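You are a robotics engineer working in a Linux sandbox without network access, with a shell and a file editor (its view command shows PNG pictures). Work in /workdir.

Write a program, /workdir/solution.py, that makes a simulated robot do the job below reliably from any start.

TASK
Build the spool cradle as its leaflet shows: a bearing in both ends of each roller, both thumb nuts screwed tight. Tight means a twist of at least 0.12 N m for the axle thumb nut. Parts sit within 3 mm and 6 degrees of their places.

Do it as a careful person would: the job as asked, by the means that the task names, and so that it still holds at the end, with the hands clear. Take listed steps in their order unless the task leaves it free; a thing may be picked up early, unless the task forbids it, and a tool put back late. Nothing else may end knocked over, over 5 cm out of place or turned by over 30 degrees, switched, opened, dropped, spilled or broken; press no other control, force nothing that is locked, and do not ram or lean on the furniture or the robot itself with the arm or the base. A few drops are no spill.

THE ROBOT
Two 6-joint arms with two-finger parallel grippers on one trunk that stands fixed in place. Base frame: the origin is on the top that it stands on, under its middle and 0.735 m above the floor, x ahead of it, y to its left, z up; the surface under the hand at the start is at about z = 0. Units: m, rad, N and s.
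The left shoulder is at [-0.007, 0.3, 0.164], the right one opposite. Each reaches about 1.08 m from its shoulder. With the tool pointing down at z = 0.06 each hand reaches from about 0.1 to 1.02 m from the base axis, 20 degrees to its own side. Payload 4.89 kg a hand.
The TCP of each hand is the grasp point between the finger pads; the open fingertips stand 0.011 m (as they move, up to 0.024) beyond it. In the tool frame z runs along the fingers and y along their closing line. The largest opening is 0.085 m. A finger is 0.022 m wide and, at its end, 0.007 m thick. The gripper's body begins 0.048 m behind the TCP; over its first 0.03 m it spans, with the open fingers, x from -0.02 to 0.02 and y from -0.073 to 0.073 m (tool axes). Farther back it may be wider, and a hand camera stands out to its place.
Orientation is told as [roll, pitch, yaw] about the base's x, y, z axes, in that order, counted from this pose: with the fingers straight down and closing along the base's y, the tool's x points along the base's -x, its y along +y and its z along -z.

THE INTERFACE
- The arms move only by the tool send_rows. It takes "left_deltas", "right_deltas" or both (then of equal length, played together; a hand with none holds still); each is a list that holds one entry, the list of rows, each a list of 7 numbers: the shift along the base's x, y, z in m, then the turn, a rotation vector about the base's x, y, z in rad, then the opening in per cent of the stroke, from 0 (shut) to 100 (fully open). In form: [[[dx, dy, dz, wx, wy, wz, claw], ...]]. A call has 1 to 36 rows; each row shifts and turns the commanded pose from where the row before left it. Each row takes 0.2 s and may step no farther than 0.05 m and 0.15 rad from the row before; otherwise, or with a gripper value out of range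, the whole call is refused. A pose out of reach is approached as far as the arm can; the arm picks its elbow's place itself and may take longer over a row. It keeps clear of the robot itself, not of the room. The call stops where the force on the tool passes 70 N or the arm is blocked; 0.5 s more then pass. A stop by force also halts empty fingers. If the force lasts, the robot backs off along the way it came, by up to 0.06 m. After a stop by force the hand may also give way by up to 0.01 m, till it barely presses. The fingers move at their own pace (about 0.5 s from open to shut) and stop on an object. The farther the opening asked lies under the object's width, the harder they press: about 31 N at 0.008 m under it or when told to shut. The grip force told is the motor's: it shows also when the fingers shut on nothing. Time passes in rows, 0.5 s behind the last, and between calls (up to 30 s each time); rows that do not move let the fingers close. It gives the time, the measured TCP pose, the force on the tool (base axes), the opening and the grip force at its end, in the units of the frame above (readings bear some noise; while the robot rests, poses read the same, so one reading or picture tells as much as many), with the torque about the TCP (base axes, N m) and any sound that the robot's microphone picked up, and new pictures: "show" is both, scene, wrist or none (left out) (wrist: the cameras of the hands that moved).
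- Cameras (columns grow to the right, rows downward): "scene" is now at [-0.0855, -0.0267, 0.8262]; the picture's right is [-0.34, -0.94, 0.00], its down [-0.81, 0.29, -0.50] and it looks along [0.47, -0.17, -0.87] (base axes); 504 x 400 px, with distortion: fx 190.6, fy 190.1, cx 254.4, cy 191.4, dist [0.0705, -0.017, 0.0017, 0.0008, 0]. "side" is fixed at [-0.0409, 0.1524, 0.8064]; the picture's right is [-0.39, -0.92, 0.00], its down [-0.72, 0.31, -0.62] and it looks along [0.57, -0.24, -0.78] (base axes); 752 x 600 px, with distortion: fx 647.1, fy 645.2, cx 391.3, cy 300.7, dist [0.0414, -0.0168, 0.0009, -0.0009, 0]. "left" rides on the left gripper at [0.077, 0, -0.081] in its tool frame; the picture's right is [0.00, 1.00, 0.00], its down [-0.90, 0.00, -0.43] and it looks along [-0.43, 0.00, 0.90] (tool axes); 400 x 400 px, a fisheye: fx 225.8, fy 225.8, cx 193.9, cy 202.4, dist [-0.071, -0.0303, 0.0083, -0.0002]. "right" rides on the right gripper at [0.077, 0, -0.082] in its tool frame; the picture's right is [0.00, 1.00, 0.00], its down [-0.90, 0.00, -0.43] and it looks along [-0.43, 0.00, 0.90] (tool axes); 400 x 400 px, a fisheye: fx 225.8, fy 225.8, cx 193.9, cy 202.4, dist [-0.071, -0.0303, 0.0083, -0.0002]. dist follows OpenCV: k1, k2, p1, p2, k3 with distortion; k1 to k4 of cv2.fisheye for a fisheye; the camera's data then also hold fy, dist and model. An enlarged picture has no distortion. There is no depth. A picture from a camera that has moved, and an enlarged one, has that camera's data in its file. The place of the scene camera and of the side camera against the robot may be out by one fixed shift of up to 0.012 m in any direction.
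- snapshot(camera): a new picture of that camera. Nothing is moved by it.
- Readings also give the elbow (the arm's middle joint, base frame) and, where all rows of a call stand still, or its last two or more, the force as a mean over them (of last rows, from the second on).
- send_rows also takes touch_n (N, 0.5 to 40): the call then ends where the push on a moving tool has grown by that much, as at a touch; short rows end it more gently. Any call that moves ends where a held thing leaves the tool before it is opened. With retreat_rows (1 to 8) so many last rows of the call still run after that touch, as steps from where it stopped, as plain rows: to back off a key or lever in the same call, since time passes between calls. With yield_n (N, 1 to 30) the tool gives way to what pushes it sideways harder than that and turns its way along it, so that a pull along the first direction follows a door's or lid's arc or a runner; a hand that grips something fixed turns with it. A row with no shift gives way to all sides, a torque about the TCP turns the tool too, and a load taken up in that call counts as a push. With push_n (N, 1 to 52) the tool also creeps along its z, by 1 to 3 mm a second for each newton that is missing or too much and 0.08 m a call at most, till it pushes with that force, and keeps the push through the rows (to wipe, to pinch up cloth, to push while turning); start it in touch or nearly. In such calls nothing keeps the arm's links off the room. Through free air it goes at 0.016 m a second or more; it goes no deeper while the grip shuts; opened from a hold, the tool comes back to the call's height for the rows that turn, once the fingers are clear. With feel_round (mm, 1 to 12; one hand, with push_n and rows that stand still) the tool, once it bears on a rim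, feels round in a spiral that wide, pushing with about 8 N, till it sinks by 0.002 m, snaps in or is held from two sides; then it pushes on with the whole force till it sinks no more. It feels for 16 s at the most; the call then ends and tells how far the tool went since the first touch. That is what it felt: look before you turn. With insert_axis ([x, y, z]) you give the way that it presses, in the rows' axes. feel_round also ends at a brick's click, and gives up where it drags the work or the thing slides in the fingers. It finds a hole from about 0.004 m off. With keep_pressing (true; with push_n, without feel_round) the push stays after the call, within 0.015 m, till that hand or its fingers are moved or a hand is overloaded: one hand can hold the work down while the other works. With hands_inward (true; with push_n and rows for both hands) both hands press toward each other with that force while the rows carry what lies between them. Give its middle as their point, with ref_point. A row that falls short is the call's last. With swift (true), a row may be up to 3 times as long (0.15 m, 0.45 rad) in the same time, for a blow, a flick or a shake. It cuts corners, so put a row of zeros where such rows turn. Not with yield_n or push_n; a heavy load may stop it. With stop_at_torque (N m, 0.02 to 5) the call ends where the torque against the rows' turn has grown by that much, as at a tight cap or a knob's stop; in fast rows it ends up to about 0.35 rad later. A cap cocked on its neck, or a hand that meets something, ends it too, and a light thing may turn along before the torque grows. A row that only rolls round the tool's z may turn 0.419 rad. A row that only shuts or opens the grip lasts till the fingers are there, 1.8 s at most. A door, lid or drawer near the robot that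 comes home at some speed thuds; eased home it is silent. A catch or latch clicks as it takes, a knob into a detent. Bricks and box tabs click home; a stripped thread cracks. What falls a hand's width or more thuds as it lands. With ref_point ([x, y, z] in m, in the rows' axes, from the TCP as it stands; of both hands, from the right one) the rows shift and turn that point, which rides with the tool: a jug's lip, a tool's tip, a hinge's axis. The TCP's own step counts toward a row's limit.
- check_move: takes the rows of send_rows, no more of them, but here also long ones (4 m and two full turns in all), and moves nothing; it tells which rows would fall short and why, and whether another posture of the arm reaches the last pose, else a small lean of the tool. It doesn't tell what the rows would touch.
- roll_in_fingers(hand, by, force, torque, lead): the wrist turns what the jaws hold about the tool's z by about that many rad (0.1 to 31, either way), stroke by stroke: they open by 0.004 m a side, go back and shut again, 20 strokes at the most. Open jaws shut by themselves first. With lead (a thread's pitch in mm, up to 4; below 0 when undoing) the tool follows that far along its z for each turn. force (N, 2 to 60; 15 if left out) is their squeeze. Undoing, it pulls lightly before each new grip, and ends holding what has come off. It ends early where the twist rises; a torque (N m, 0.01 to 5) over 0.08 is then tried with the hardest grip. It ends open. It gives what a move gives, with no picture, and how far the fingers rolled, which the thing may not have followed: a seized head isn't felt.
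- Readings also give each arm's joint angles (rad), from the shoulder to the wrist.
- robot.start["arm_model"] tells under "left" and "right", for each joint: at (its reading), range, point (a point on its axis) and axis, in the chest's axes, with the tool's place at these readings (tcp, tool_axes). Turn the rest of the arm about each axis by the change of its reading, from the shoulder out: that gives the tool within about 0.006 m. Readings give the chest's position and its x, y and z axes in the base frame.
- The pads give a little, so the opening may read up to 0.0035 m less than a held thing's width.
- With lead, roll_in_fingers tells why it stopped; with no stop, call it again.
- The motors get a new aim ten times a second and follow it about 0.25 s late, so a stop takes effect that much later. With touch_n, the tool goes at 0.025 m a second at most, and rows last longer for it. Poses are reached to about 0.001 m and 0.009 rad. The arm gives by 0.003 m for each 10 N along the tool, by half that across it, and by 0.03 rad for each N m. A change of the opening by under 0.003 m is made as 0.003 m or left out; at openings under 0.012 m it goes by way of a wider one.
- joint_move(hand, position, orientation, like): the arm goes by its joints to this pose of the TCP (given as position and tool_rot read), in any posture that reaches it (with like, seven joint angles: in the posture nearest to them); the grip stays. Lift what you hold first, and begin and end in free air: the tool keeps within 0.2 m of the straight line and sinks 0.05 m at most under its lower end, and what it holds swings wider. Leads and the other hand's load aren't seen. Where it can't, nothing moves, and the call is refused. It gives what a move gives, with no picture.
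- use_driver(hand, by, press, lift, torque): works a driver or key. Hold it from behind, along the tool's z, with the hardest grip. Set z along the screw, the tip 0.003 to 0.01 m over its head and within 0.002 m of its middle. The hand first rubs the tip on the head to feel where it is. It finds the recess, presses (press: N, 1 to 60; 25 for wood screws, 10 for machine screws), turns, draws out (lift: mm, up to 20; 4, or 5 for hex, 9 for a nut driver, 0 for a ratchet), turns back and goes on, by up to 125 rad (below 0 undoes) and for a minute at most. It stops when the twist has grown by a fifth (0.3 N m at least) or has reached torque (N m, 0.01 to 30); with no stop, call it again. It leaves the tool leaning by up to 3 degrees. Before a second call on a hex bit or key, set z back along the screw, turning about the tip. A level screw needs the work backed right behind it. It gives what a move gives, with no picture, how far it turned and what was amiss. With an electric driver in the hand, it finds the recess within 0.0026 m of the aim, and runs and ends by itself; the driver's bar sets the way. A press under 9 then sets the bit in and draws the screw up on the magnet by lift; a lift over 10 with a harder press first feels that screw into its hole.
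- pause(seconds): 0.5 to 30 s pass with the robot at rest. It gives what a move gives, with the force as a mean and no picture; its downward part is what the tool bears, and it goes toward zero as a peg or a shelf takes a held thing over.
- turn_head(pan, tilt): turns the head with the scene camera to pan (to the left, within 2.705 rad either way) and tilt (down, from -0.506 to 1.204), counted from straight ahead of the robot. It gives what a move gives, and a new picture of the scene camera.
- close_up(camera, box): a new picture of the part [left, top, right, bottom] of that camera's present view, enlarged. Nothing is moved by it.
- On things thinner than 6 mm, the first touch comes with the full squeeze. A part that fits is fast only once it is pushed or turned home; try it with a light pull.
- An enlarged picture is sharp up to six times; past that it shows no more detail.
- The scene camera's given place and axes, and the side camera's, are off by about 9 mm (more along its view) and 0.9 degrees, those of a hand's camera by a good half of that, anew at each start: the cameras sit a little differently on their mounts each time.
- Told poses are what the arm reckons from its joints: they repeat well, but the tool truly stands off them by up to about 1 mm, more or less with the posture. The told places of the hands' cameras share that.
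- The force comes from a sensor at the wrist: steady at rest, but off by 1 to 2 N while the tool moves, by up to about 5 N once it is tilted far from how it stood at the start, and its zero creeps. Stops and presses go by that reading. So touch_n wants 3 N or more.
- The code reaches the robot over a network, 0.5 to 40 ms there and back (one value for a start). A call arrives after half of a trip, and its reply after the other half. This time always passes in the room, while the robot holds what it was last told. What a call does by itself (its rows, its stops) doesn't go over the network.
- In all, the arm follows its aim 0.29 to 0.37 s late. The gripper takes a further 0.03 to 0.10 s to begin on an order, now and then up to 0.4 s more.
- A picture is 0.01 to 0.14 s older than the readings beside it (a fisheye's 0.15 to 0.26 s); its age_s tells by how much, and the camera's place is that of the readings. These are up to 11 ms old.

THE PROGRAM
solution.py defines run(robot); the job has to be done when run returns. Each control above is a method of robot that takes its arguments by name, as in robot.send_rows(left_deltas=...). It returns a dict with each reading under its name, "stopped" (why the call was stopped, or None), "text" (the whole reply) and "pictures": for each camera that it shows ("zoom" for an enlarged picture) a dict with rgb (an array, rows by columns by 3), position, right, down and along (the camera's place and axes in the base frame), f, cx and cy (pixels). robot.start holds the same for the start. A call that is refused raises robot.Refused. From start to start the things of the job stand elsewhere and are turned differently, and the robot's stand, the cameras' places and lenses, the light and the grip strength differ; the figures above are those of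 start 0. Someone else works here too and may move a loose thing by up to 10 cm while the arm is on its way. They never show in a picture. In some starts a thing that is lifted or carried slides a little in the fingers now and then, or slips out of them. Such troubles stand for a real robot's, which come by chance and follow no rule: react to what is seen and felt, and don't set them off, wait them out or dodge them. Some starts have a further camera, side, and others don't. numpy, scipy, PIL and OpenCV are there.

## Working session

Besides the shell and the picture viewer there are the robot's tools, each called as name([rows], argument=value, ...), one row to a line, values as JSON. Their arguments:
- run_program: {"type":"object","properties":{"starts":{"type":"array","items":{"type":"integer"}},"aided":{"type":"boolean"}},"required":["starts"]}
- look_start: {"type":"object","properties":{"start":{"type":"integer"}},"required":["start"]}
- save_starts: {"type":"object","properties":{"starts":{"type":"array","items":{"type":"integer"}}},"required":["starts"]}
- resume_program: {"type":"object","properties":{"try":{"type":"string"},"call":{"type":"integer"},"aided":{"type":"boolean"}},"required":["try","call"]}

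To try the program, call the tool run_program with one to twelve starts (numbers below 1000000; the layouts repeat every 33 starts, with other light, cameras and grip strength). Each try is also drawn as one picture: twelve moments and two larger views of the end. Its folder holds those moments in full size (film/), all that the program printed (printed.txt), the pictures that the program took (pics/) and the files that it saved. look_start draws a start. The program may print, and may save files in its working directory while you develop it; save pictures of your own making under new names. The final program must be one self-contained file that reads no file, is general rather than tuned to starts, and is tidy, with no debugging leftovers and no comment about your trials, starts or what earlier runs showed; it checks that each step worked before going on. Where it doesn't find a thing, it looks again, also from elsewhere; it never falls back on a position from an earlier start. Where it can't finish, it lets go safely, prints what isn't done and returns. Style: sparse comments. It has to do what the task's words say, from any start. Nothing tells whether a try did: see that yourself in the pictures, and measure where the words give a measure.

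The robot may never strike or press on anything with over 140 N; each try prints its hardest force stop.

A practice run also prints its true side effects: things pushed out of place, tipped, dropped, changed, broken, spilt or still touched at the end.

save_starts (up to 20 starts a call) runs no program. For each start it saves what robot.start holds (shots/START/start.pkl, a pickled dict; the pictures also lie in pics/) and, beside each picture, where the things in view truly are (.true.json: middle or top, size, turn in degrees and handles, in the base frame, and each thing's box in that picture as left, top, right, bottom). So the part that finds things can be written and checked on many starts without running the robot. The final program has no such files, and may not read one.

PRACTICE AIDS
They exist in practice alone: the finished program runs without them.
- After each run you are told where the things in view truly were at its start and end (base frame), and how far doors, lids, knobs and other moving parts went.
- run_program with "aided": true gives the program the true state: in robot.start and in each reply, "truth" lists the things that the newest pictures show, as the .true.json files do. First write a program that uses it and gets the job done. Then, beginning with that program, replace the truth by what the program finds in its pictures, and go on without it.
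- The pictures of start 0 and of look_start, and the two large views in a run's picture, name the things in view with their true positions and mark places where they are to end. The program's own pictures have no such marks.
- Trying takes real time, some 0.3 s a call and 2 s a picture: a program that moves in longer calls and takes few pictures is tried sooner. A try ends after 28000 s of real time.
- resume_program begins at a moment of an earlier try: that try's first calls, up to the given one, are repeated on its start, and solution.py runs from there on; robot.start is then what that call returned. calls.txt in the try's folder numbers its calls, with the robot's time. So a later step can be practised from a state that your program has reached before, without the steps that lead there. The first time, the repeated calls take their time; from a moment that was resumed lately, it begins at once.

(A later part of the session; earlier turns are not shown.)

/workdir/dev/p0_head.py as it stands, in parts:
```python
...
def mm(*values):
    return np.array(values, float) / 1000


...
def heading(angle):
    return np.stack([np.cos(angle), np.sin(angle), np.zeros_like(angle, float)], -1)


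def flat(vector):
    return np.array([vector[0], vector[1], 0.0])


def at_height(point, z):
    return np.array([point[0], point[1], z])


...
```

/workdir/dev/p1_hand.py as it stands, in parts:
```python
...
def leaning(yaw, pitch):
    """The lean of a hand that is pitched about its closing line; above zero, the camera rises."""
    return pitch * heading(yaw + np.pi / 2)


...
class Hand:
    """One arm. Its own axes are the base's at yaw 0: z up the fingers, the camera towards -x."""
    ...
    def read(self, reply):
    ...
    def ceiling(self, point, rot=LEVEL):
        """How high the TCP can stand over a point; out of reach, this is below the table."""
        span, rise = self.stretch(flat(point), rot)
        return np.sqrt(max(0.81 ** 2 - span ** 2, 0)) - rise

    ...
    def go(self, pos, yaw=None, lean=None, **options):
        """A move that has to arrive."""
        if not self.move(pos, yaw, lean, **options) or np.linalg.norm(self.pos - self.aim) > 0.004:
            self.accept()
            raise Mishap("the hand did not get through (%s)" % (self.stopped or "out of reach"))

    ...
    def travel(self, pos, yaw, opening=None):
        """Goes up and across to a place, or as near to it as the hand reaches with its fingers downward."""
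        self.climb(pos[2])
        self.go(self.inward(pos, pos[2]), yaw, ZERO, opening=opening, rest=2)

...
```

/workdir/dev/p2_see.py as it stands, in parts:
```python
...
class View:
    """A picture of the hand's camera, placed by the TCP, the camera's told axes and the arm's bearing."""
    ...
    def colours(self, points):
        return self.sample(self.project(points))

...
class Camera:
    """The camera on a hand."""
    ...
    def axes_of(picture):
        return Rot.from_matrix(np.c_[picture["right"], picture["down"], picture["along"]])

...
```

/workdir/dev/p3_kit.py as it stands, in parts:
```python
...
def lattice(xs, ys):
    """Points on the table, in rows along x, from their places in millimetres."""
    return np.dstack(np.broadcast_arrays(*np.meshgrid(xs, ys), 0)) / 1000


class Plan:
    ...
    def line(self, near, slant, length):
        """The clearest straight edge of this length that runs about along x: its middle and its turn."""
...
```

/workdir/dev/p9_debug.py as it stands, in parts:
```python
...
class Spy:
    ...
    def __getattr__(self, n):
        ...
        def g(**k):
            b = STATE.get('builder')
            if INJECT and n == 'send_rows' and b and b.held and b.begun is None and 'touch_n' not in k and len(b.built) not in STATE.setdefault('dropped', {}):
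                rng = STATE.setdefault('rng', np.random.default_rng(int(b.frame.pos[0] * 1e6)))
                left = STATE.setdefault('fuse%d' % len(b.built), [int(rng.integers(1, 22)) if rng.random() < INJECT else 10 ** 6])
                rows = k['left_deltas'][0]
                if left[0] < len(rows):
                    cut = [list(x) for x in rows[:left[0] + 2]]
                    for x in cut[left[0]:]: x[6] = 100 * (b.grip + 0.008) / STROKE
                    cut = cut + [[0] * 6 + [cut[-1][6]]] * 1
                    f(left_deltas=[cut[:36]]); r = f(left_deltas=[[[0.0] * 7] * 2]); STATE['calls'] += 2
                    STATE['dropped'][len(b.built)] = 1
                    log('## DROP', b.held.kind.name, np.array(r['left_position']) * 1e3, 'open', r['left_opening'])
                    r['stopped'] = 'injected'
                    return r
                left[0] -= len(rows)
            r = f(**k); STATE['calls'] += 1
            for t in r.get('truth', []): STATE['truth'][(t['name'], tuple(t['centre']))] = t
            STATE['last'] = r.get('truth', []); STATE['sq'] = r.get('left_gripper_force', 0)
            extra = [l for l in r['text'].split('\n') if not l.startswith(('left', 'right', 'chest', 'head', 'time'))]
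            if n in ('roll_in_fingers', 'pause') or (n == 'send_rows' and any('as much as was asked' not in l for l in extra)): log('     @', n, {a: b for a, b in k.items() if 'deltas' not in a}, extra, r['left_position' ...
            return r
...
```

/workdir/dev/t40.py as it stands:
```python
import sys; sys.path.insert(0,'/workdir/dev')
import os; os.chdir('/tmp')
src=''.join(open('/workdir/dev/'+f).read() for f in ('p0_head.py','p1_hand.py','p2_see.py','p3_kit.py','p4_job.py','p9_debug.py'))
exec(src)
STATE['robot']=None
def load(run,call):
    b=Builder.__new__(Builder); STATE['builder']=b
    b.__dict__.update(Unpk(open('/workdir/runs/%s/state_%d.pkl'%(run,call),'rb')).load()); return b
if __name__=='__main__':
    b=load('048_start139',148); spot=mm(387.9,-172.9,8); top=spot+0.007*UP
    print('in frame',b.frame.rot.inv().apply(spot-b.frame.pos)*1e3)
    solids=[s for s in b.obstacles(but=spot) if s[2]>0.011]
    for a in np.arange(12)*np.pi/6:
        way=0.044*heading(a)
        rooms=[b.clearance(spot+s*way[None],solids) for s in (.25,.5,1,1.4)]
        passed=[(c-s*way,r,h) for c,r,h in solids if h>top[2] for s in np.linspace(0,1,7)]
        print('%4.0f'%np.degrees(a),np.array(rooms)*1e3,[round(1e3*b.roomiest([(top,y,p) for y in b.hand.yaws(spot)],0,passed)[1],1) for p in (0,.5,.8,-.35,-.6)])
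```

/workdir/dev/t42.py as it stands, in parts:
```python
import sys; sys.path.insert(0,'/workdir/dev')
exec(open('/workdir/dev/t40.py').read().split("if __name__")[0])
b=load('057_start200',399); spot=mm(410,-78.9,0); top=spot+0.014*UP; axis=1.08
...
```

run_program(starts=[12,13,14,15,16,17,18,19,20,21])

```text
start 12: the program ran to its end; ended at 1040 s after 545 calls; force stops 0; side effects: none; picture: runs/066_start12/film.png
truly, at the start (base frame, m): cradle frame middle [0.528, -0.076, 0.055], turned -104.0 degrees; sealed roller bearing middle [0.705, -0.028, 0.015], turned 167.0 degrees; sealed roller bearing middle [0.664, -0.018, 0.015], turned 167.0 degrees; sealed roller bearing middle [0.695, -0.069, 0.015], turned 167.0 degrees; sealed roller bearing middle [0.655, -0.059, 0.015], turned 167.0 degrees; flanged roller middle [0.252, 0.028, 0.036], turned -81.0 degrees; axle spacer middle [0.525, 0.056, 0.004], turned -151.0 degrees; brace bar middle [0.683, -0.123, 0.051], turned 167.0 degrees; flanged roller middle [0.432, -0.166, 0.036], turned 145.0 degrees; axle spacer middle [0.521, 0.024, 0.004], turned -75.0 degrees; brace bar middle [0.642, -0.114, 0.051], turned 167.0 degrees; cradle cheek middle [0.345, -0.048, 0.004], turned -78.0 degrees; axle thumb nut middle [0.63, 0.085, 0.007], turned -141.0 degrees; axle thumb nut middle [0.307, 0.098, 0.007], turned 59.0 degrees; spool cradle leaflet middle [0.463, -0.366, 0.133], turned -169.0 degrees; bearing rack middle [0.673, -0.071, 0.011], turned 167.0 degrees
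truly, at the end (base frame, m): cradle frame middle [0.531, -0.078, 0.055], turned -98.0 degrees; sealed roller bearing middle [0.547, -0.036, 0.08], turned 135.0 degrees; sealed roller bearing middle [0.534, -0.123, 0.08], turned 130.0 degrees; sealed roller bearing middle [0.547, -0.036, 0.015], turned 109.0 degrees; sealed roller bearing middle [0.534, -0.124, 0.015], turned 133.0 degrees; flanged roller middle [0.547, -0.036, 0.047], turned -118.0 degrees; axle spacer middle [0.547, -0.036, 0.087], turned -170.0 degrees; brace bar middle [0.518, -0.061, 0.054], turned 155.0 degrees; flanged roller middle [0.534, -0.123, 0.047], turned 174.0 degrees; axle spacer middle [0.535, -0.123, 0.087], turned -90.0 degrees; brace bar middle [0.514, -0.091, 0.054], turned 109.0 degrees; cradle cheek middle [0.53, -0.078, 0.095], turned -98.0 degrees; axle thumb nut middle [0.547, -0.036, 0.107], turned -134.0 degrees; axle thumb nut middle [0.534, -0.123, 0.107], turned 64.0 degrees; bearing rack middle [0.673, -0.071, 0.011], turned 167.0 degrees; spool cradle leaflet middle [0.463, -0.366, 0.133], turned -169.0 degrees
The spool cradle is built.

start 13: the program ran to its end; ended at 1023 s after 531 calls; force stops 0; side effects: none; picture: runs/066_start13/film.png
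truly, at the start (base frame, m): cradle frame middle [0.381, -0.111, 0.055], turned -103.0 degrees; sealed roller bearing middle [0.596, 0.042, 0.015], turned -172.0 degrees; sealed roller bearing middle [0.554, 0.036, 0.015], turned -172.0 degrees; sealed roller bearing middle [0.602, 0.0, 0.015], turned -172.0 degrees; sealed roller bearing middle [0.56, -0.005, 0.015], turned -172.0 degrees; flanged roller middle [0.276, -0.085, 0.036], turned 145.0 degrees; axle spacer middle [0.551, -0.155, 0.004], turned 1.0 degrees; brace bar middle [0.61, -0.055, 0.051], turned -172.0 degrees; flanged roller middle [0.467, -0.067, 0.036], turned 47.0 degrees; axle spacer middle [0.261, -0.137, 0.004], turned -33.0 degrees; brace bar middle [0.568, -0.061, 0.051], turned -172.0 degrees; cradle cheek middle [0.4, 0.054, 0.004], turned 83.0 degrees; axle thumb nut middle [0.286, -0.013, 0.007], turned 136.0 degrees; axle thumb nut middle [0.215, 0.09, 0.007], turned 98.0 degrees; bearing rack middle [0.582, -0.009, 0.011], turned -172.0 degrees; spool cradle leaflet middle [0.418, -0.336, 0.133], turned -173.0 degrees
truly, at the end (base frame, m): cradle frame middle [0.382, -0.109, 0.055], turned -101.0 degrees; sealed roller bearing middle [0.4, -0.068, 0.079], turned -159.0 degrees; sealed roller bearing middle [0.384, -0.154, 0.08], turned -133.0 degrees; sealed roller bearing middle [0.4, -0.068, 0.015], turned 164.0 degrees; sealed roller bearing middle [0.384, -0.154, 0.015], turned -175.0 degrees; flanged roller middle [0.384, -0.154, 0.047], turned 165.0 degrees; axle spacer middle [0.401, -0.068, 0.087], turned -50.0 degrees; brace bar middle [0.371, -0.091, 0.054], turned 176.0 degrees; flanged roller middle [0.401, -0.068, 0.047], turned 8.0 degrees; axle spacer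 middle [0.384, -0.154, 0.087], turned -30.0 degrees; brace bar middle [0.365, -0.121, 0.054], turned -81.0 degrees; cradle cheek middle [0.382, -0.109, 0.095], turned -101.0 degrees; axle thumb nut middle [0.384, -0.154, 0.107], turned 138.0 degrees; axle thumb nut middle [0.4, -0.068, 0.107], turned 101.0 degrees; bearing rack middle [0.582, -0.009, 0.011], turned -172.0 degrees; spool cradle leaflet middle [0.418, -0.336, 0.133], turned -173.0 degrees
The spool cradle is built.

start 14: the program ran to its end; ended at 623 s after 412 calls; force stops 0; side effects: cr brace0 is still touched; picture: runs/066_start14/film.png
truly, at the start (base frame, m): cradle frame middle [0.133, -0.149, 0.055], turned -117.0 degrees; sealed roller bearing middle [0.611, 0.038, 0.015], turned -153.0 degrees; sealed roller bearing middle [0.574, 0.019, 0.015], turned -153.0 degrees; sealed roller bearing middle [0.631, 0.001, 0.015], turned -153.0 degrees; sealed roller bearing middle [0.593, -0.018, 0.015], turned -153.0 degrees; flanged roller middle [0.418, -0.128, 0.036], turned 34.0 degrees; axle spacer middle [0.217, 0.011, 0.004], turned 35.0 degrees; brace bar middle [0.656, -0.049, 0.051], turned -153.0 degrees; flanged roller middle [0.344, -0.156, 0.036], turned 118.0 degrees; axle spacer middle [0.151, 0.082, 0.004], turned 79.0 degrees; brace bar middle [0.619, -0.068, 0.051], turned -153.0 degrees; cradle cheek middle [0.395, 0.055, 0.004], turned -178.0 degrees; axle thumb nut middle [0.489, -0.037, 0.007], turned 6.0 degrees; axle thumb nut middle [0.306, -0.02, 0.007], turned 67.0 degrees; spool cradle leaflet middle [0.494, -0.38, 0.133], turned 173.0 degrees; square fan middle [0.85, -0.195, 0.005], turned 175.0 degrees
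truly, at the end (base frame, m): cradle frame middle [0.133, -0.149, 0.055], turned -117.0 degrees; sealed roller bearing middle [0.611, 0.038, 0.015], turned -153.0 degrees; sealed roller bearing middle [0.574, 0.019, 0.015], turned -153.0 degrees; sealed roller bearing middle [0.631, 0.001, 0.015], turned -153.0 degrees; sealed roller bearing middle [0.593, -0.018, 0.015], turned -153.0 degrees; flanged roller middle [0.418, -0.128, 0.036], turned 34.0 degrees; axle spacer middle [0.217, 0.011, 0.004], turned 35.0 degrees; brace bar middle [0.22, -0.1, 0.137], turned -139.0 degrees; flanged roller middle [0.344, -0.156, 0.036], turned 118.0 degrees; axle spacer middle [0.151, 0.082, 0.004], turned 79.0 degrees; brace bar middle [0.22, -0.1, 0.046], turned -94.0 degrees; cradle cheek middle [0.396, 0.055, 0.004], turned -179.0 degrees; axle thumb nut middle [0.489, -0.037, 0.007], turned 6.0 degrees; axle thumb nut middle [0.306, -0.02, 0.007], turned 67.0 degrees; green grease pot middle [0.055, 0.135, 0.03], turned 90.0 degrees; yellow glue stick middle [0.0, 0.175, 0.044], turned 90.0 degrees
Stopped: the brace bar met something on its way down
Stopped: the brace bar met something on its way down
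Not fitted: brace bar, brace bar, bearing, bearing, roller, roller, bearing, bearing, spacer, spacer, cheek, thumb nut, thumb nut

start 15: the program ran to its end; ended at 852 s after 547 calls; force stops 0; side effects: none; picture: runs/066_start15/film.png
truly, at the start (base frame, m): cradle frame middle [0.608, -0.235, 0.055], turned -179.0 degrees; sealed roller bearing middle [0.646, 0.002, 0.015], turned 178.0 degrees; sealed roller bearing middle [0.604, 0.004, 0.015], turned 178.0 degrees; sealed roller bearing middle [0.644, -0.04, 0.015], turned 178.0 degrees; sealed roller bearing middle [0.602, -0.038, 0.015], turned 178.0 degrees; flanged roller middle [0.282, -0.071, 0.036], turned 170.0 degrees; axle spacer middle [0.269, -0.139, 0.004], turned 99.0 degrees; brace bar middle [0.642, -0.096, 0.051], turned 178.0 degrees; flanged roller middle [0.184, -0.084, 0.036], turned -97.0 degrees; axle spacer middle [0.42, -0.154, 0.004], turned 7.0 degrees; brace bar middle [0.6, -0.094, 0.051], turned 178.0 degrees; cradle cheek middle [0.438, -0.037, 0.004], turned -21.0 degrees; axle thumb nut middle [0.243, 0.047, 0.007], turned -99.0 degrees; axle thumb nut middle [0.311, -0.21, 0.007], turned 81.0 degrees; spool cradle leaflet middle [0.513, -0.417, 0.133], turned -179.0 degrees; bearing rack middle [0.623, -0.046, 0.011], turned 178.0 degrees
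truly, at the end (base frame, m): cradle frame middle [0.609, -0.236, 0.055], turned -178.0 degrees; sealed roller bearing middle [0.36, -0.14, 0.004], turned 120.0 degrees; sealed roller bearing middle [0.52, 0.019, 0.004], turned 128.0 degrees; sealed roller bearing middle [0.5, -0.161, 0.004], turned -138.0 degrees; sealed roller bearing middle [0.565, -0.247, 0.015], turned 103.0 degrees; flanged roller middle [0.282, -0.071, 0.036], turned 170.0 degrees; axle spacer middle [0.269, -0.139, 0.004], turned 99.0 degrees; brace bar middle [0.624, -0.221, 0.054], turned -100.0 degrees; flanged roller middle [0.184, -0.084, 0.036], turned -97.0 degrees; axle spacer middle [0.42, -0.154, 0.004], turned 7.0 degrees; brace bar middle [0.594, -0.222, 0.054], turned 20.0 degrees; cradle cheek middle [0.438, -0.037, 0.004], turned -21.0 degrees; axle thumb nut middle [0.243, 0.047, 0.007], turned -99.0 degrees; axle thumb nut middle [0.311, -0.21, 0.007], turned 81.0 degrees; bearing rack middle [0.623, -0.046, 0.011], turned 178.0 degrees; spool cradle leaflet middle [0.513, -0.417, 0.133], turned -179.0 degrees
Stopped: the frame is out of reach
Not fitted: bearing, roller, roller, bearing, bearing, spacer, spacer, cheek, thumb nut, thumb nut

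start 16: the program ran to its end; ended at 1076 s after 569 calls; force stops 0; side effects: none; picture: runs/066_start16/film.png
truly, at the start (base frame, m): cradle frame middle [0.528, -0.129, 0.055], turned 14.0 degrees; sealed roller bearing middle [0.741, 0.049, 0.015], turned 146.0 degrees; sealed roller bearing middle [0.706, 0.072, 0.015], turned 146.0 degrees; sealed roller bearing middle [0.717, 0.014, 0.015], turned 146.0 degrees; sealed roller bearing middle [0.682, 0.037, 0.015], turned 146.0 degrees; flanged roller middle [0.543, 0.015, 0.036], turned -53.0 degrees; axle spacer middle [0.287, -0.026, 0.004], turned -92.0 degrees; brace bar middle [0.686, -0.033, 0.051], turned 146.0 degrees; flanged roller middle [0.299, -0.124, 0.036], turned -91.0 degrees; axle spacer middle [0.24, -0.021, 0.004], turned -75.0 degrees; brace bar middle [0.651, -0.009, 0.051], turned 146.0 degrees; cradle cheek middle [0.432, 0.014, 0.004], turned 173.0 degrees; axle thumb nut middle [0.381, 0.096, 0.007], turned 41.0 degrees; axle thumb nut middle [0.386, -0.098, 0.007], turned 52.0 degrees; spool cradle leaflet middle [0.592, -0.346, 0.133], turned 165.0 degrees; square fan middle [0.9, -0.195, 0.005], turned 175.0 degrees
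truly, at the end (base frame, m): cradle frame middle [0.532, -0.125, 0.055], turned 13.0 degrees; sealed roller bearing middle [0.487, -0.126, 0.08], turned 150.0 degrees; sealed roller bearing middle [0.573, -0.106, 0.08], turned 85.0 degrees; sealed roller bearing middle [0.487, -0.126, 0.015], turned 145.0 degrees; sealed roller bearing middle [0.573, -0.106, 0.015], turned 85.0 degrees; flanged roller middle [0.487, -0.125, 0.047], turned -5.0 degrees; axle spacer middle [0.487, -0.125, 0.087], turned -54.0 degrees; brace bar middle [0.521, -0.143, 0.054], turned 60.0 degrees; flanged roller middle [0.573, -0.106, 0.047], turned -117.0 degrees; axle spacer middle [0.573, -0.105, 0.087], turned -132.0 degrees; brace bar middle [0.55, -0.137, 0.054], turned 45.0 degrees; cradle cheek middle [0.533, -0.126, 0.095], turned 13.0 degrees; axle thumb nut middle [0.487, -0.126, 0.107], turned 44.0 degrees; axle thumb nut middle [0.573, -0.106, 0.107], turned 19.0 degrees; spool cradle leaflet middle [0.592, -0.346, 0.133], turned 165.0 degrees; bearing rack middle [0.696, 0.02, 0.011], turned 146.0 degrees
The spool cradle is built.

start 17: the program ran to its end; ended at 980 s after 521 calls; force stops 0; side effects: none; picture: runs/066_start17/film.png
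truly, at the start (base frame, m): cradle frame middle [0.422, -0.146, 0.055], turned 155.0 degrees; sealed roller bearing middle [0.639, -0.027, 0.015], turned -155.0 degrees; sealed roller bearing middle [0.601, -0.045, 0.015], turned -155.0 degrees; sealed roller bearing middle [0.657, -0.065, 0.015], turned -155.0 degrees; sealed roller bearing middle [0.619, -0.083, 0.015], turned -155.0 degrees; flanged roller middle [0.28, -0.067, 0.036], turned -62.0 degrees; axle spacer middle [0.309, -0.23, 0.004], turned -107.0 degrees; brace bar middle [0.68, -0.116, 0.051], turned -155.0 degrees; flanged roller middle [0.37, -0.237, 0.036], turned 83.0 degrees; axle spacer middle [0.573, -0.19, 0.004], turned 53.0 degrees; brace bar middle [0.642, -0.134, 0.051], turned -155.0 degrees; cradle cheek middle [0.508, -0.007, 0.004], turned -73.0 degrees; axle thumb nut middle [0.208, -0.081, 0.007], turned -144.0 degrees; axle thumb nut middle [0.529, -0.161, 0.007], turned 153.0 degrees; spool cradle leaflet middle [0.458, -0.424, 0.133], turned -173.0 degrees; bearing rack middle [0.641, -0.081, 0.011], turned -155.0 degrees
truly, at the end (base frame, m): cradle frame middle [0.421, -0.148, 0.055], turned 156.0 degrees; sealed roller bearing middle [0.457, -0.174, 0.079], turned 159.0 degrees; sealed roller bearing middle [0.376, -0.139, 0.08], turned 128.0 degrees; sealed roller bearing middle [0.457, -0.174, 0.015], turned 160.0 degrees; sealed roller bearing middle [0.376, -0.139, 0.015], turned 85.0 degrees; flanged roller middle [0.457, -0.174, 0.047], turned -40.0 degrees; axle spacer middle [0.376, -0.14, 0.087], turned -155.0 degrees; brace bar middle [0.44, -0.14, 0.054], turned -91.0 degrees; flanged roller middle [0.377, -0.139, 0.047], turned 15.0 degrees; axle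 spacer middle [0.457, -0.175, 0.087], turned 36.0 degrees; brace bar middle [0.413, -0.128, 0.054], turned -178.0 degrees; cradle cheek middle [0.421, -0.147, 0.095], turned 156.0 degrees; axle thumb nut middle [0.457, -0.174, 0.107], turned -144.0 degrees; axle thumb nut middle [0.376, -0.139, 0.107], turned -137.0 degrees; spool cradle leaflet middle [0.458, -0.424, 0.133], turned -173.0 degrees; bearing rack middle [0.641, -0.081, 0.011], turned -155.0 degrees
The spool cradle is built.

start 18: the simulator could not run this start; take another

start 19: the program ran to its end; ended at 1145 s after 590 calls; force stops 0; side effects: none; picture: runs/066_start19/film.png
truly, at the start (base frame, m): cradle frame middle [0.458, -0.107, 0.055], turned -10.0 degrees; sealed roller bearing middle [0.727, 0.039, 0.015], turned 165.0 degrees; sealed roller bearing middle [0.686, 0.049, 0.015], turned 165.0 degrees; sealed roller bearing middle [0.716, -0.002, 0.015], turned 165.0 degrees; sealed roller bearing middle [0.676, 0.009, 0.015], turned 165.0 degrees; flanged roller middle [0.622, -0.156, 0.036], turned 71.0 degrees; axle spacer middle [0.211, 0.039, 0.004], turned 139.0 degrees; brace bar middle [0.702, -0.056, 0.051], turned 165.0 degrees; flanged roller middle [0.281, -0.178, 0.036], turned 140.0 degrees; axle spacer middle [0.501, -0.17, 0.004], turned -31.0 degrees; brace bar middle [0.662, -0.046, 0.051], turned 165.0 degrees; cradle cheek middle [0.474, 0.059, 0.004], turned -172.0 degrees; axle thumb nut middle [0.196, -0.061, 0.007], turned 82.0 degrees; axle thumb nut middle [0.297, 0.071, 0.007], turned 115.0 degrees; spool cradle leaflet middle [0.451, -0.37, 0.133], turned 170.0 degrees; square fan middle [0.9, -0.195, 0.005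], turned 175.0 degrees
truly, at the end (base frame, m): cradle frame middle [0.461, -0.112, 0.055], turned -2.0 degrees; sealed roller bearing middle [0.418, -0.101, 0.08], turned -166.0 degrees; sealed roller bearing middle [0.506, -0.103, 0.08], turned -160.0 degrees; sealed roller bearing middle [0.418, -0.101, 0.015], turned -164.0 degrees; sealed roller bearing middle [0.506, -0.103, 0.015], turned 160.0 degrees; flanged roller middle [0.418, -0.101, 0.047], turned 117.0 degrees; axle spacer middle [0.505, -0.103, 0.087], turned 120.0 degrees; brace bar middle [0.446, -0.127, 0.054], turned -111.0 degrees; flanged roller middle [0.506, -0.103, 0.047], turned 82.0 degrees; axle spacer middle [0.418, -0.101, 0.087], turned -179.0 degrees; brace bar middle [0.476, -0.127, 0.054], turned 85.0 degrees; cradle cheek middle [0.461, -0.112, 0.095], turned -2.0 degrees; axle thumb nut middle [0.418, -0.101, 0.107], turned 10.0 degrees; axle thumb nut middle [0.506, -0.103, 0.107], turned 122.0 degrees; spool cradle leaflet middle [0.451, -0.37, 0.133], turned 170.0 degrees; bearing rack middle [0.694, -0.004, 0.011], turned 165.0 degrees
The spool cradle is built.

start 20: the simulator could not run this start; take another

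start 21: the program ran to its end; ended at 908 s after 529 calls; force stops 0; side effects: none; picture: runs/066_start21/film.png
truly, at the start (base frame, m): cradle frame middle [0.421, -0.134, 0.055], turned -144.0 degrees; sealed roller bearing middle [0.58, -0.053, 0.015], turned -145.0 degrees; sealed roller bearing middle [0.545, -0.077, 0.015], turned -145.0 degrees; sealed roller bearing middle [0.604, -0.087, 0.015], turned -145.0 degrees; sealed roller bearing middle [0.569, -0.111, 0.015], turned -145.0 degrees; flanged roller middle [0.118, -0.077, 0.036], turned 168.0 degrees; axle spacer middle [0.165, -0.106, 0.004], turned -154.0 degrees; brace bar middle [0.636, -0.133, 0.051], turned -145.0 degrees; flanged roller middle [0.312, -0.023, 0.036], turned -58.0 degrees; axle spacer middle [0.391, -0.013, 0.004], turned -12.0 degrees; brace bar middle [0.602, -0.157, 0.051], turned -145.0 degrees; cradle cheek middle [0.512, 0.032, 0.004], turned 6.0 degrees; axle thumb nut middle [0.317, 0.047, 0.007], turned -29.0 degrees; axle thumb nut middle [0.224, -0.207, 0.007], turned 168.0 degrees; spool cradle leaflet middle [0.531, -0.402, 0.133], turned 180.0 degrees; bearing rack middle [0.591, -0.105, 0.011], turned -145.0 degrees
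truly, at the end (base frame, m): cradle frame middle [0.422, -0.136, 0.055], turned -143.0 degrees; sealed roller bearing middle [0.58, -0.053, 0.015], turned -145.0 degrees; sealed roller bearing middle [0.545, -0.077, 0.015], turned -145.0 degrees; sealed roller bearing middle [0.463, -0.117, 0.015], turned -108.0 degrees; sealed roller bearing middle [0.393, -0.17, 0.015], turned -142.0 degrees; flanged roller middle [0.118, -0.077, 0.036], turned 168.0 degrees; axle spacer middle [0.165, -0.106, 0.004], turned -154.0 degrees; brace bar middle [0.425, -0.115, 0.054], turned 161.0 degrees; flanged roller middle [0.393, -0.17, 0.047], turned -62.0 degrees; axle spacer middle [0.391, -0.013, 0.004], turned -12.0 degrees; brace bar middle [0.401, -0.133, 0.054], turned -124.0 degrees; cradle cheek middle [0.512, 0.032, 0.004], turned 6.0 degrees; axle thumb nut middle [0.317, 0.047, 0.007], turned -29.0 degrees; axle thumb nut middle [0.224, -0.207, 0.007], turned 168.0 degrees; bearing rack middle [0.591, -0.105, 0.011], turned -145.0 degrees; spool cradle leaflet middle [0.531, -0.402, 0.133], turned 180.0 degrees
Stopped: no roller is to be seen
Not fitted: roller, bearing, bearing, spacer, spacer, cheek, thumb nut, thumb nut
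```

```bash
cd /workdir; ls runs/066_start14 runs/066_start14/film; ls runs/066_start14/pics | head -30; cat dev/tile.py | head -30
```

```text
runs/066_start14:
calls.txt
film
film.png
pics
printed.txt
solution.py

runs/066_start14/film:
00_0s.png
01_33s.png
02_58s.png
03_87s.png
04_118s.png
05_150s.png
06_198s.png
07_253s.png
08_318s.png
09_418s.png
10_520s.png
11_623s.png
000_left.json
000_left.png
000_right.json
000_right.png
000_scene.json
000_scene.png
000_side.json
000_side.png
005_left.json
005_left.png
007_left.json
007_left.png
009_left.json
009_left.png
012_left.json
012_left.png
014_left.json
014_left.png
016_left.json
016_left.png
019_zoom.json
019_zoom.png
021_zoom.json
021_zoom.png
024_zoom.json
024_zoom.png
027_zoom.json
027_zoom.png
030_zoom.json
030_zoom.png
import sys,cv2,numpy as np
def tile(ims,cols,size=None):
    if size is None: size=(max(i.shape[1] for i in ims),max(i.shape[0] for i in ims))
    out=[]
    for i in ims:
        s=min(size[0]/i.shape[1],size[1]/i.shape[0])
        j=cv2.resize(i,None,fx=s,fy=s,interpolation=cv2.INTER_AREA if s<1 else cv2.INTER_CUBIC)[:size[1],:size[0]]
        c=np.zeros((size[1],size[0],3),np.uint8); c[:j.shape[0],:j.shape[1]]=j; out.append(c)
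    while len(out)%cols: out.append(np.zeros_like(out[0]))
    return np.vstack([np.hstack(out[k:k+cols]) for k in range(0,len(out),cols)])
if __name__=='__main__':
    cols=int(sys.argv[1]); w=int(sys.argv[2]); ims=[]
    for f in sys.argv[3:]:
        i=cv2.imread(f); cv2.putText(i,f.split('/')[-1][:-4],(3,13),0,0.45,(0,255,255),1); ims.append(i)
    cv2.imwrite('/tmp/t.png',tile(ims,cols,(w,w)))
```

View /workdir/runs/066_start14/film.png

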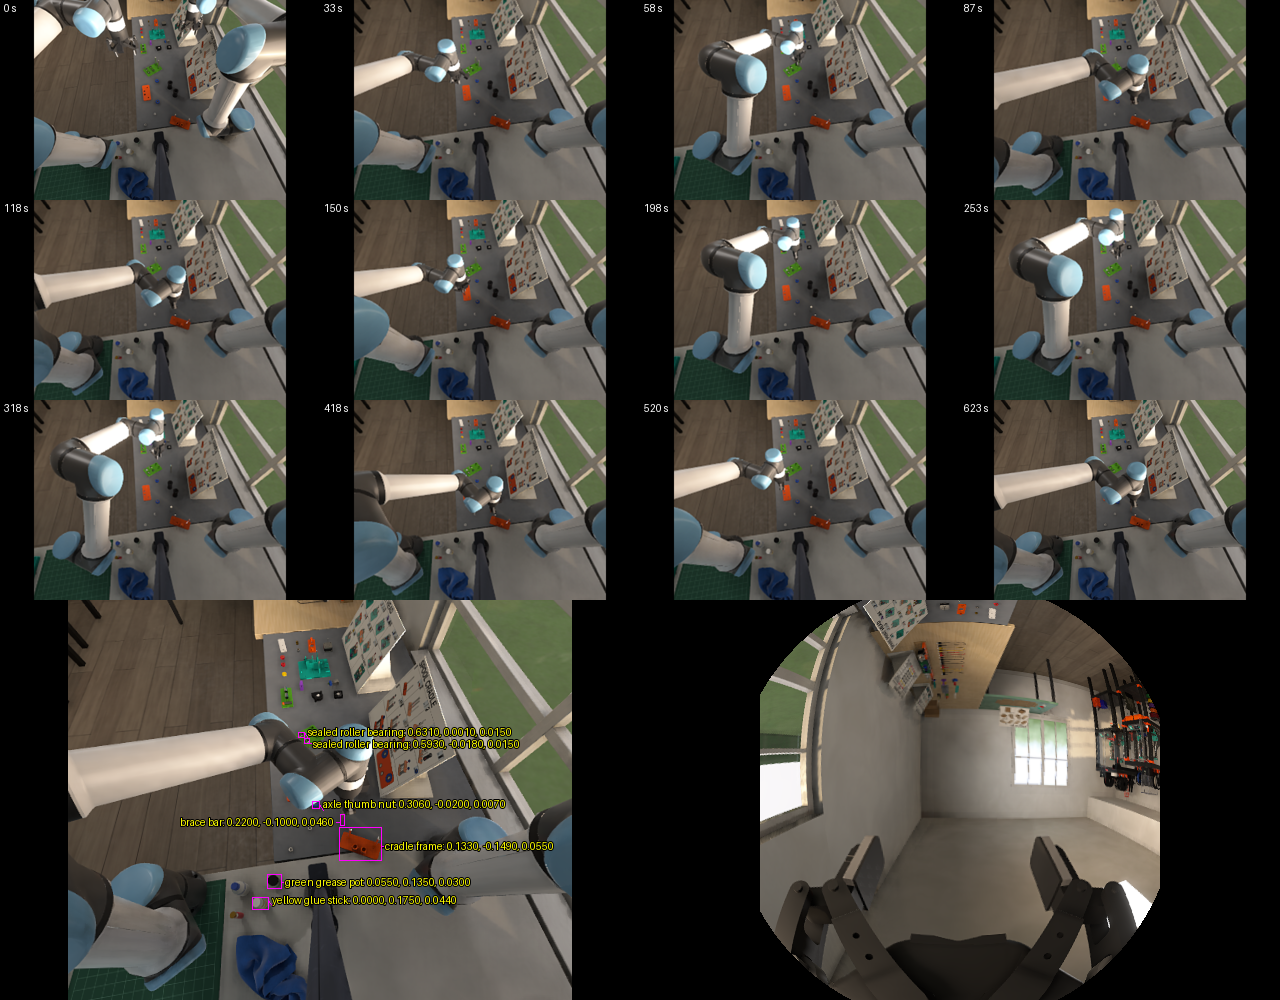

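```bash
cd /workdir; python3 dev/tile.py 3 500 runs/066_start14/pics/009_left.png runs/066_start14/pics/012_left.png runs/066_start14/pics/000_scene.png runs/066_start21/pics/009_left.png runs/066_start21/pics/012_left.png runs/066_start21/pics/000_scene.png runs/066_start15/pics/009_left.png runs/066_start15/pics/016_left.png runs/066_start15/pics/000_scene.png
```

```text
(no output)
```

View /tmp/t.png

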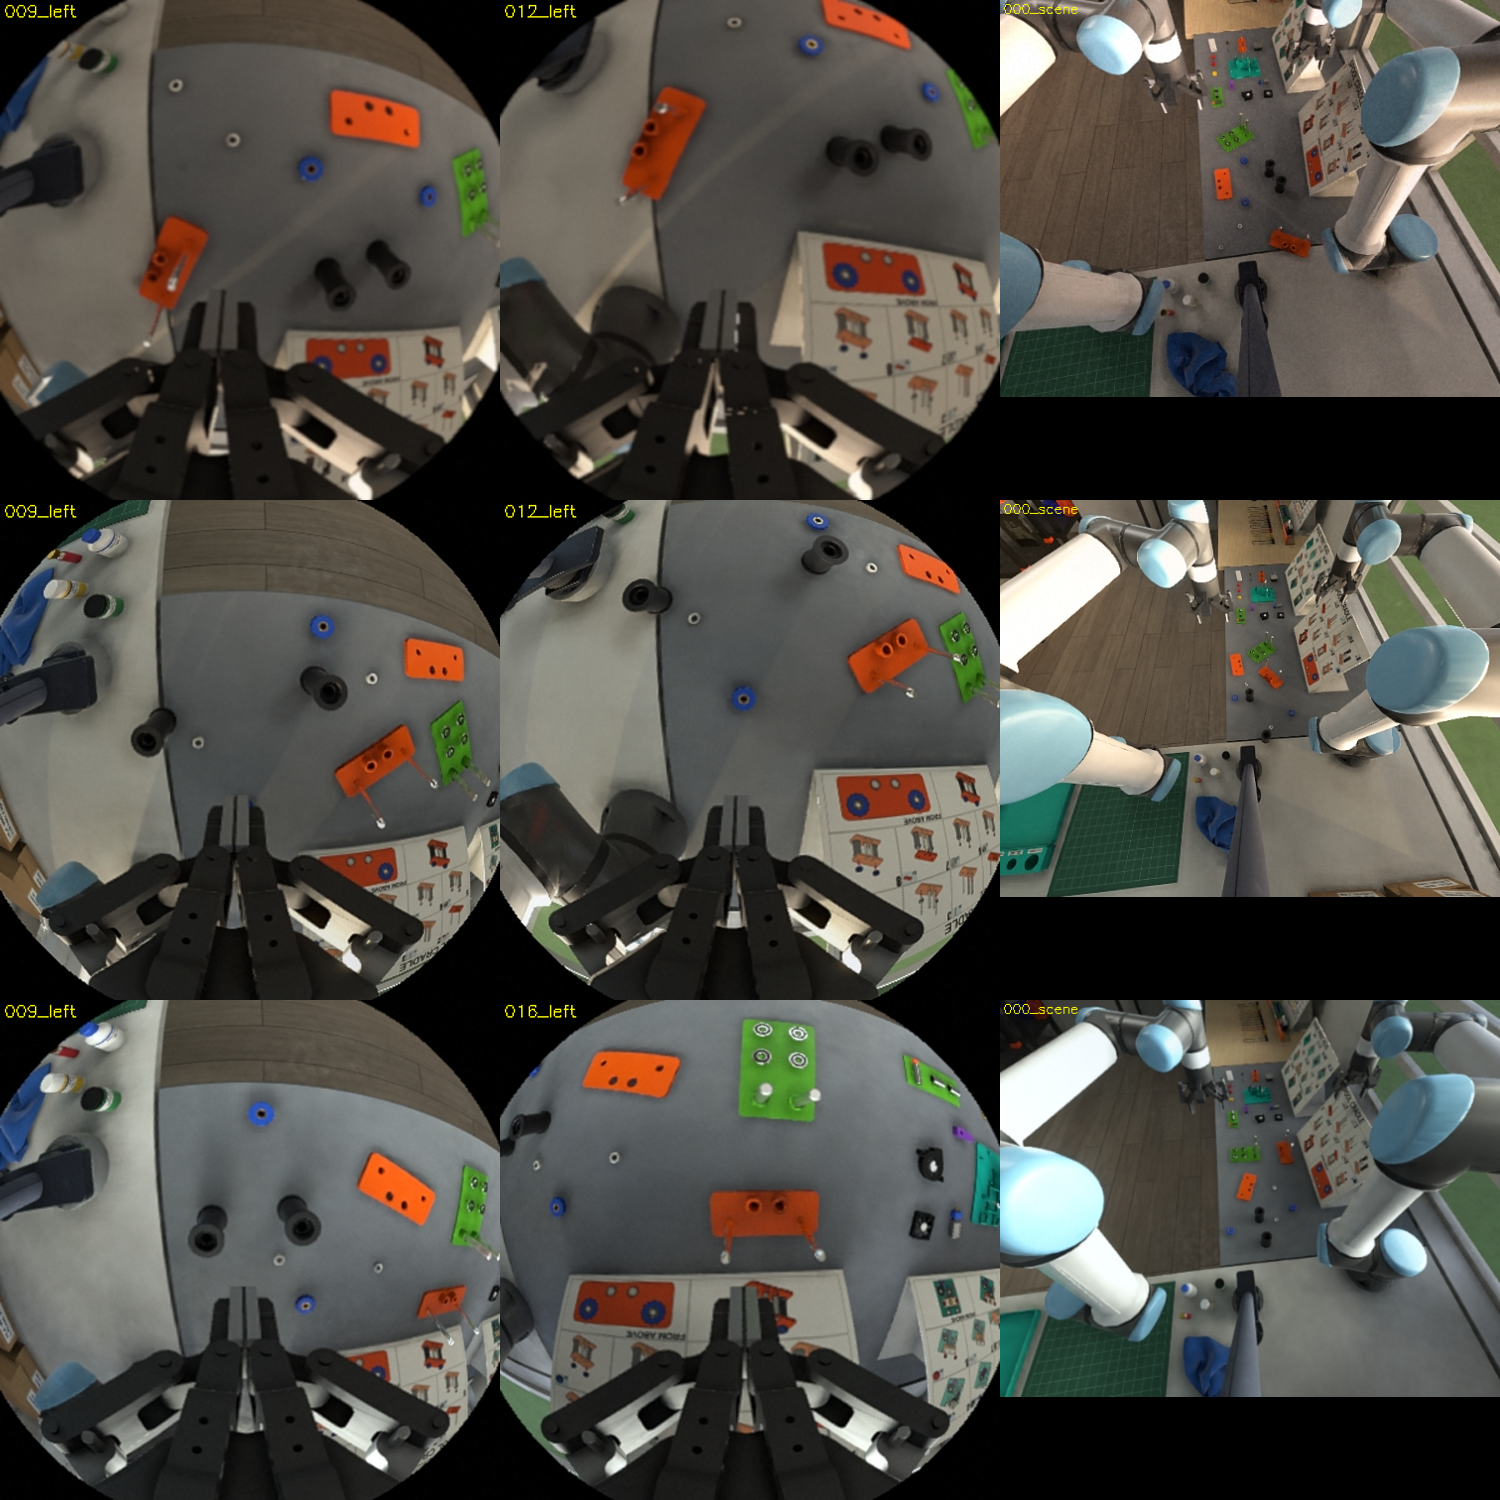

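```bash
cd /workdir; cat dev/pl.py; cat > dev/t43.py <<'E'
import sys,json,glob; sys.path.insert(0,'/workdir/dev')
exec(open('/workdir/dev/t40.py').read().split("if __name__")[0])
def pic_views(run):
    out=[]
    for f in sorted(glob.glob('/workdir/runs/%s/pics/*_left.json'%run))[1:7]:
        p=json.load(open(f)); p['rgb']=cv2.imread(f[:-4]+'png')[...,::-1].copy()
        out.append(View(p,np.array(p['position']),Camera.axes_of(p),0,np.zeros(8)))
    return out
if __name__=='__main__':
    ims=[]
    for run in sys.argv[1:]:
        vs=pic_views(run)
        pts=lattice(np.arange(-120,280),np.arange(-400,250))
        im=np.median([v.colours(pts) for v in (vs[2],vs[3],vs[2])],0).astype(np.uint8)[::-1,:,::-1].copy()
        for x in range(-100,280,50): cv2.line(im,(x+120,0),(x+120,8),(0,255,255)); cv2.putText(im,str(x),(x+108,20),0,.33,(0,255,255))
        for y in range(-350,250,50): cv2.putText(im,str(y),(370,250-y+3),0,.33,(0,255,255))
        ims.append(im)
    cv2.imwrite('/tmp/t.png',np.hstack(ims))
E
python3 -c "
import json; print(json.load(open('/workdir/runs/066_start14/pics/009_left.json')).keys())"; python3 dev/t43.py 066_start14 066_start21 066_start16 066_start19
```

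```text
import sys; exec(open('/workdir/dev/lib.py').read())
def surveys(run):
    R=pickle.load(open('/workdir/runs/%s/rec.pkl'%run,'rb'))
    for r in R:
        for v in r.get('views',[r.get('view')]):
            if v[0]['rgb'].ndim==1: v[0]['rgb']=cv2.imdecode(v[0]['rgb'],1)
    mount=[r for r in R if 'view' in r][-1]['view'][4]
    return [(r,[View(*v[:4],mount) for v in r['views']]) for r in R if r['who']=='survey']
if __name__=='__main__':
    ims=[]
    for a in sys.argv[1:]:
        run,i=a.split(':'); r,views=surveys(run)[int(i)]
        p=Plan(views); ims.append(np.clip(p.rgb[::-1,:,::-1]*110,0,255).astype('u1')[40:520,20:660])
    cv2.imwrite('/tmp/t.png',np.vstack([np.hstack(ims[i:i+2]) for i in range(0,len(ims),2)]))
dict_keys(['position', 'right', 'down', 'along', 'f', 'cx', 'cy', 'fy', 'dist', 'model', 'age_s'])
```

View /tmp/t.png

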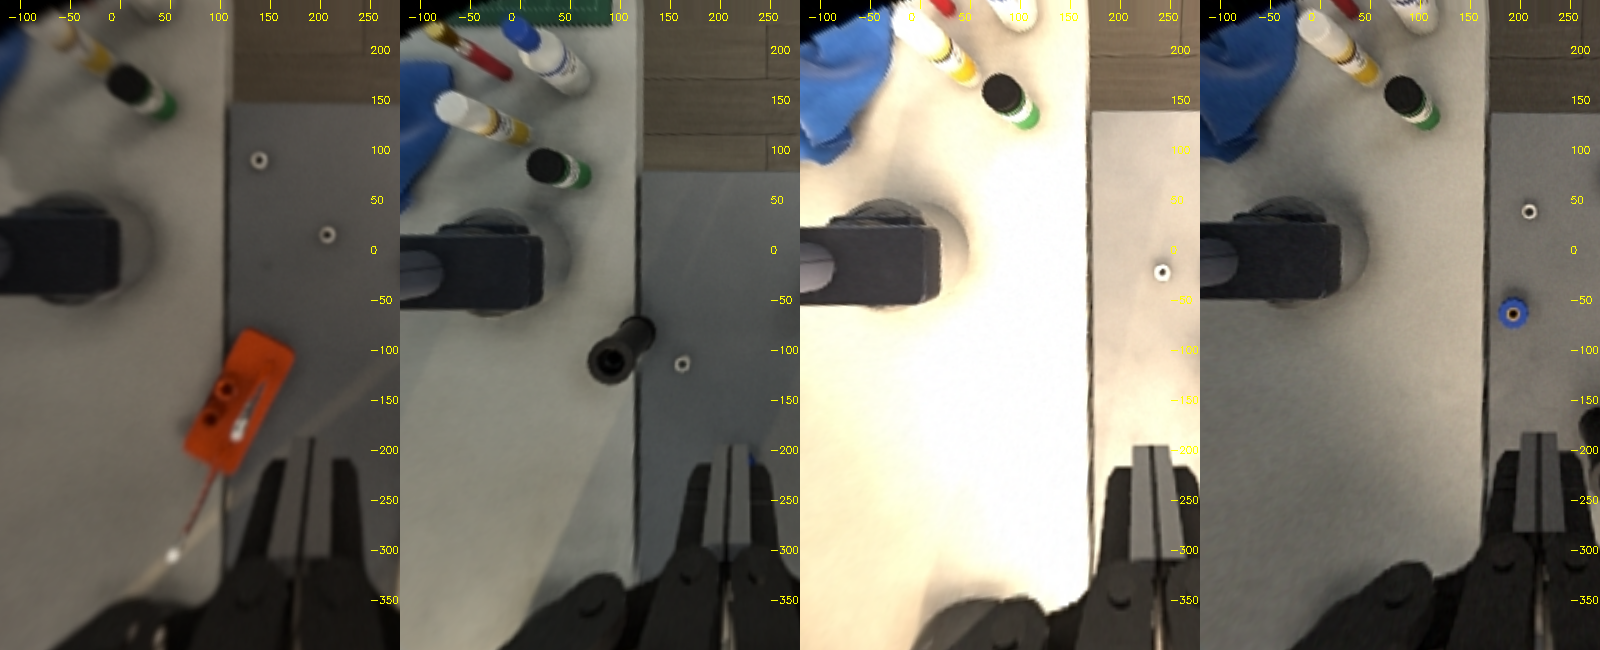

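```bash
cd /workdir; ls shots | tr '\n' ' '; cat > dev/t44.py <<'E'
import sys,json,glob; sys.path.insert(0,'/workdir/dev')
exec(open('/workdir/dev/t40.py').read().split("if __name__")[0])
for s in range(12):
    T={}
    for f in glob.glob('/workdir/shots/%d/pics/*.true.json'%s):
        d=json.load(open(f)); d=d if isinstance(d,list) else d.get('things',d.get('truth',[]))
        for t in d:
            c=t.get('centre') or t.get('middle') or t.get('top'); T[(t['name'],tuple(np.round(c,3)))]=t
    L=[(n,np.array(c)*1e3) for n,c in T]
    P=[(n.split()[-1],c) for n,c in L if any(k in n for k in('cradle frame','cheek','flanged roller','axle spacer','thumb nut'))]
    o=[(n,c[:2]) for n,c in L if 'grease' in n or 'square fan' in n]
    if P: A=np.array([c for _,c in P]); print(s,o,'x',A[:,0].min(),A[:,0].max(),'y',A[:,1].min(),A[:,1].max(),[c[:2] for n,c in P if n=='frame'],[c[:2] for n,c in P if n=='cheek'])
b=load('057_start200',399); h=b.hand
for d in (.8,.82,.84,.85,.86,.87,.88,.89,.9,.92,.94):
    p=flat(h.shoulder)+d*heading(-0.85); print(d,[round(1e3*h.ceiling(p,Rot.from_rotvec(leaning(-0.85+np.pi,a)))) for a in (0,.35,.6)])
E
python3 dev/t44.py
```

```text
0 1 10 11 2 3 4 5 6 7 8 9 0 [] x 187.0 544.0 y -280.0 23.0 [array([ 330., -197.])] [array([339.,  22.])]
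1 [] x 167.0 567.0 y -206.0 -27.0 [array([ 456., -160.])] [array([436., -27.])]
2 [('square fan', array([ 850., -245.]))] x 174.0 529.0 y -182.0 42.0 [array([ 449., -113.])] [array([422.,   9.])]
3 [] x 159.0 482.0 y -200.0 8.0 [array([ 480., -164.])] [array([482.,   8.])]
4 [] x 220.0 553.0 y -218.0 53.0 [array([ 553., -172.])] [array([528., -25.])]
5 [] x 166.0 511.0 y -191.0 54.0 [array([ 326., -176.])] [array([420.,  -5.])]
6 [] x 172.0 531.0 y -217.0 71.0 [array([ 449., -193.])] [array([454., -40.])]
7 [] x 177.0 504.0 y -176.0 21.0 [array([ 421., -166.])] [array([504.,  21.])]
8 [] x 207.0 560.0 y -201.0 106.0 [array([499., -93.])] [array([370., -33.])]
9 [('square fan', array([ 850., -245.]))] x 168.0 492.0 y -237.0 40.0 [array([ 400., -108.])] [array([359.,   4.])]
10 [] x 184.0 598.0 y -187.0 50.0 [array([379., -89.])] [array([407.,  -6.])]
11 [('square fan', array([ 850., -245.]))] x 161.0 518.0 y -168.0 50.0 [array([ 386., -152.])] [array([385.,  45.])]
0.8 [348, 503, 599]
0.82 [313, 479, 578]
0.84 [274, 453, 556]
0.85 [252, 438, 544]
0.86 [229, 424, 532]
0.87 [203, 408, 519]
0.88 [174, 392, 506]
0.89 [140, 375, 492]
0.9 [100, 357, 477]
0.92 [-78, 317, 446]
0.94 [-78, 270, 411]
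```

```bash
cd /workdir; cat dev/p0_head.py dev/p1_hand.py > solution.py; cat >> solution.py <<'E'
def run(robot):
    other = Hand(robot, "right")
    other.go(at_height(other.pos, 0.42))
    other.go(mm(480, -140, 860), lean=np.array([0, -1.3, 0]))
    h = Hand(robot, "left")
    h.travel(mm(260, -50, 160), -np.pi / 2, 0.04)
    out = open('log.txt', 'w')
    for yaw in (-3.0, -np.pi / 2, 0.0):
        for y in (110, 50, 0, -50, -100, -170, -250):
            line = []
            for x in (60, 90, 115, 140):
                d = mm(x, y, 160) - h.aim
                rows = [[0, 0, 0, 0, 0, yaw - h.yaw, 50], [0, d[1], 0, 0, 0, 0, 50], [d[0], 0, 0, 0, 0, 0, 50], [0, 0, -0.135, 0, 0, 0, 50]]
                r = robot.check_move(left_deltas=[[[float(v) for v in row] for row in rows]])
                line.append(r['text'].replace('\n', ' '))
            for x, t in zip((60, 90, 115, 140), line): print(round(yaw, 1), x, y, t[:260], file=out)
E
```

```text
(no output)
```

run_program(starts=[47], aided=true)

```text
start 47: the program ran to its end; ended at 8 s after 87 calls; force stops 0; side effects: none; picture: runs/067_start47/film.png
truly, at the start (base frame, m): cradle frame middle [0.133, -0.149, 0.055], turned -117.0 degrees; sealed roller bearing middle [0.611, 0.038, 0.015], turned -153.0 degrees; sealed roller bearing middle [0.574, 0.019, 0.015], turned -153.0 degrees; sealed roller bearing middle [0.631, 0.001, 0.015], turned -153.0 degrees; sealed roller bearing middle [0.593, -0.018, 0.015], turned -153.0 degrees; flanged roller middle [0.418, -0.128, 0.036], turned 34.0 degrees; axle spacer middle [0.217, 0.011, 0.004], turned 35.0 degrees; brace bar middle [0.656, -0.049, 0.051], turned -153.0 degrees; flanged roller middle [0.344, -0.156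, 0.036], turned 118.0 degrees; axle spacer middle [0.151, 0.082, 0.004], turned 79.0 degrees; brace bar middle [0.619, -0.068, 0.051], turned -153.0 degrees; cradle cheek middle [0.395, 0.055, 0.004], turned -178.0 degrees; axle thumb nut middle [0.489, -0.037, 0.007], turned 6.0 degrees; axle thumb nut middle [0.306, -0.02, 0.007], turned 67.0 degrees; bearing rack middle [0.615, -0.015, 0.011], turned -153.0 degrees; spool cradle leaflet middle [0.494, -0.38, 0.133], turned 173.0 degrees
truly, at the end (base frame, m): cradle frame middle [0.133, -0.149, 0.055], turned -117.0 degrees; sealed roller bearing middle [0.611, 0.038, 0.015], turned -153.0 degrees; sealed roller bearing middle [0.574, 0.019, 0.015], turned -153.0 degrees; sealed roller bearing middle [0.631, 0.001, 0.015], turned -153.0 degrees; sealed roller bearing middle [0.593, -0.018, 0.015], turned -153.0 degrees; flanged roller middle [0.418, -0.128, 0.036], turned 34.0 degrees; axle spacer middle [0.217, 0.011, 0.004], turned 35.0 degrees; brace bar middle [0.656, -0.049, 0.051], turned -153.0 degrees; flanged roller middle [0.344, -0.156, 0.036], turned 118.0 degrees; axle spacer middle [0.151, 0.082, 0.004], turned 79.0 degrees; brace bar middle [0.619, -0.068, 0.051], turned -153.0 degrees; cradle cheek middle [0.395, 0.055, 0.004], turned -178.0 degrees; axle thumb nut middle [0.489, -0.037, 0.007], turned 6.0 degrees; axle thumb nut middle [0.306, -0.02, 0.007], turned 67.0 degrees; green grease pot middle [0.055, 0.135, 0.03], turned 90.0 degrees; yellow glue stick middle [0.0, 0.175, 0.044], turned 90.0 degrees
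```

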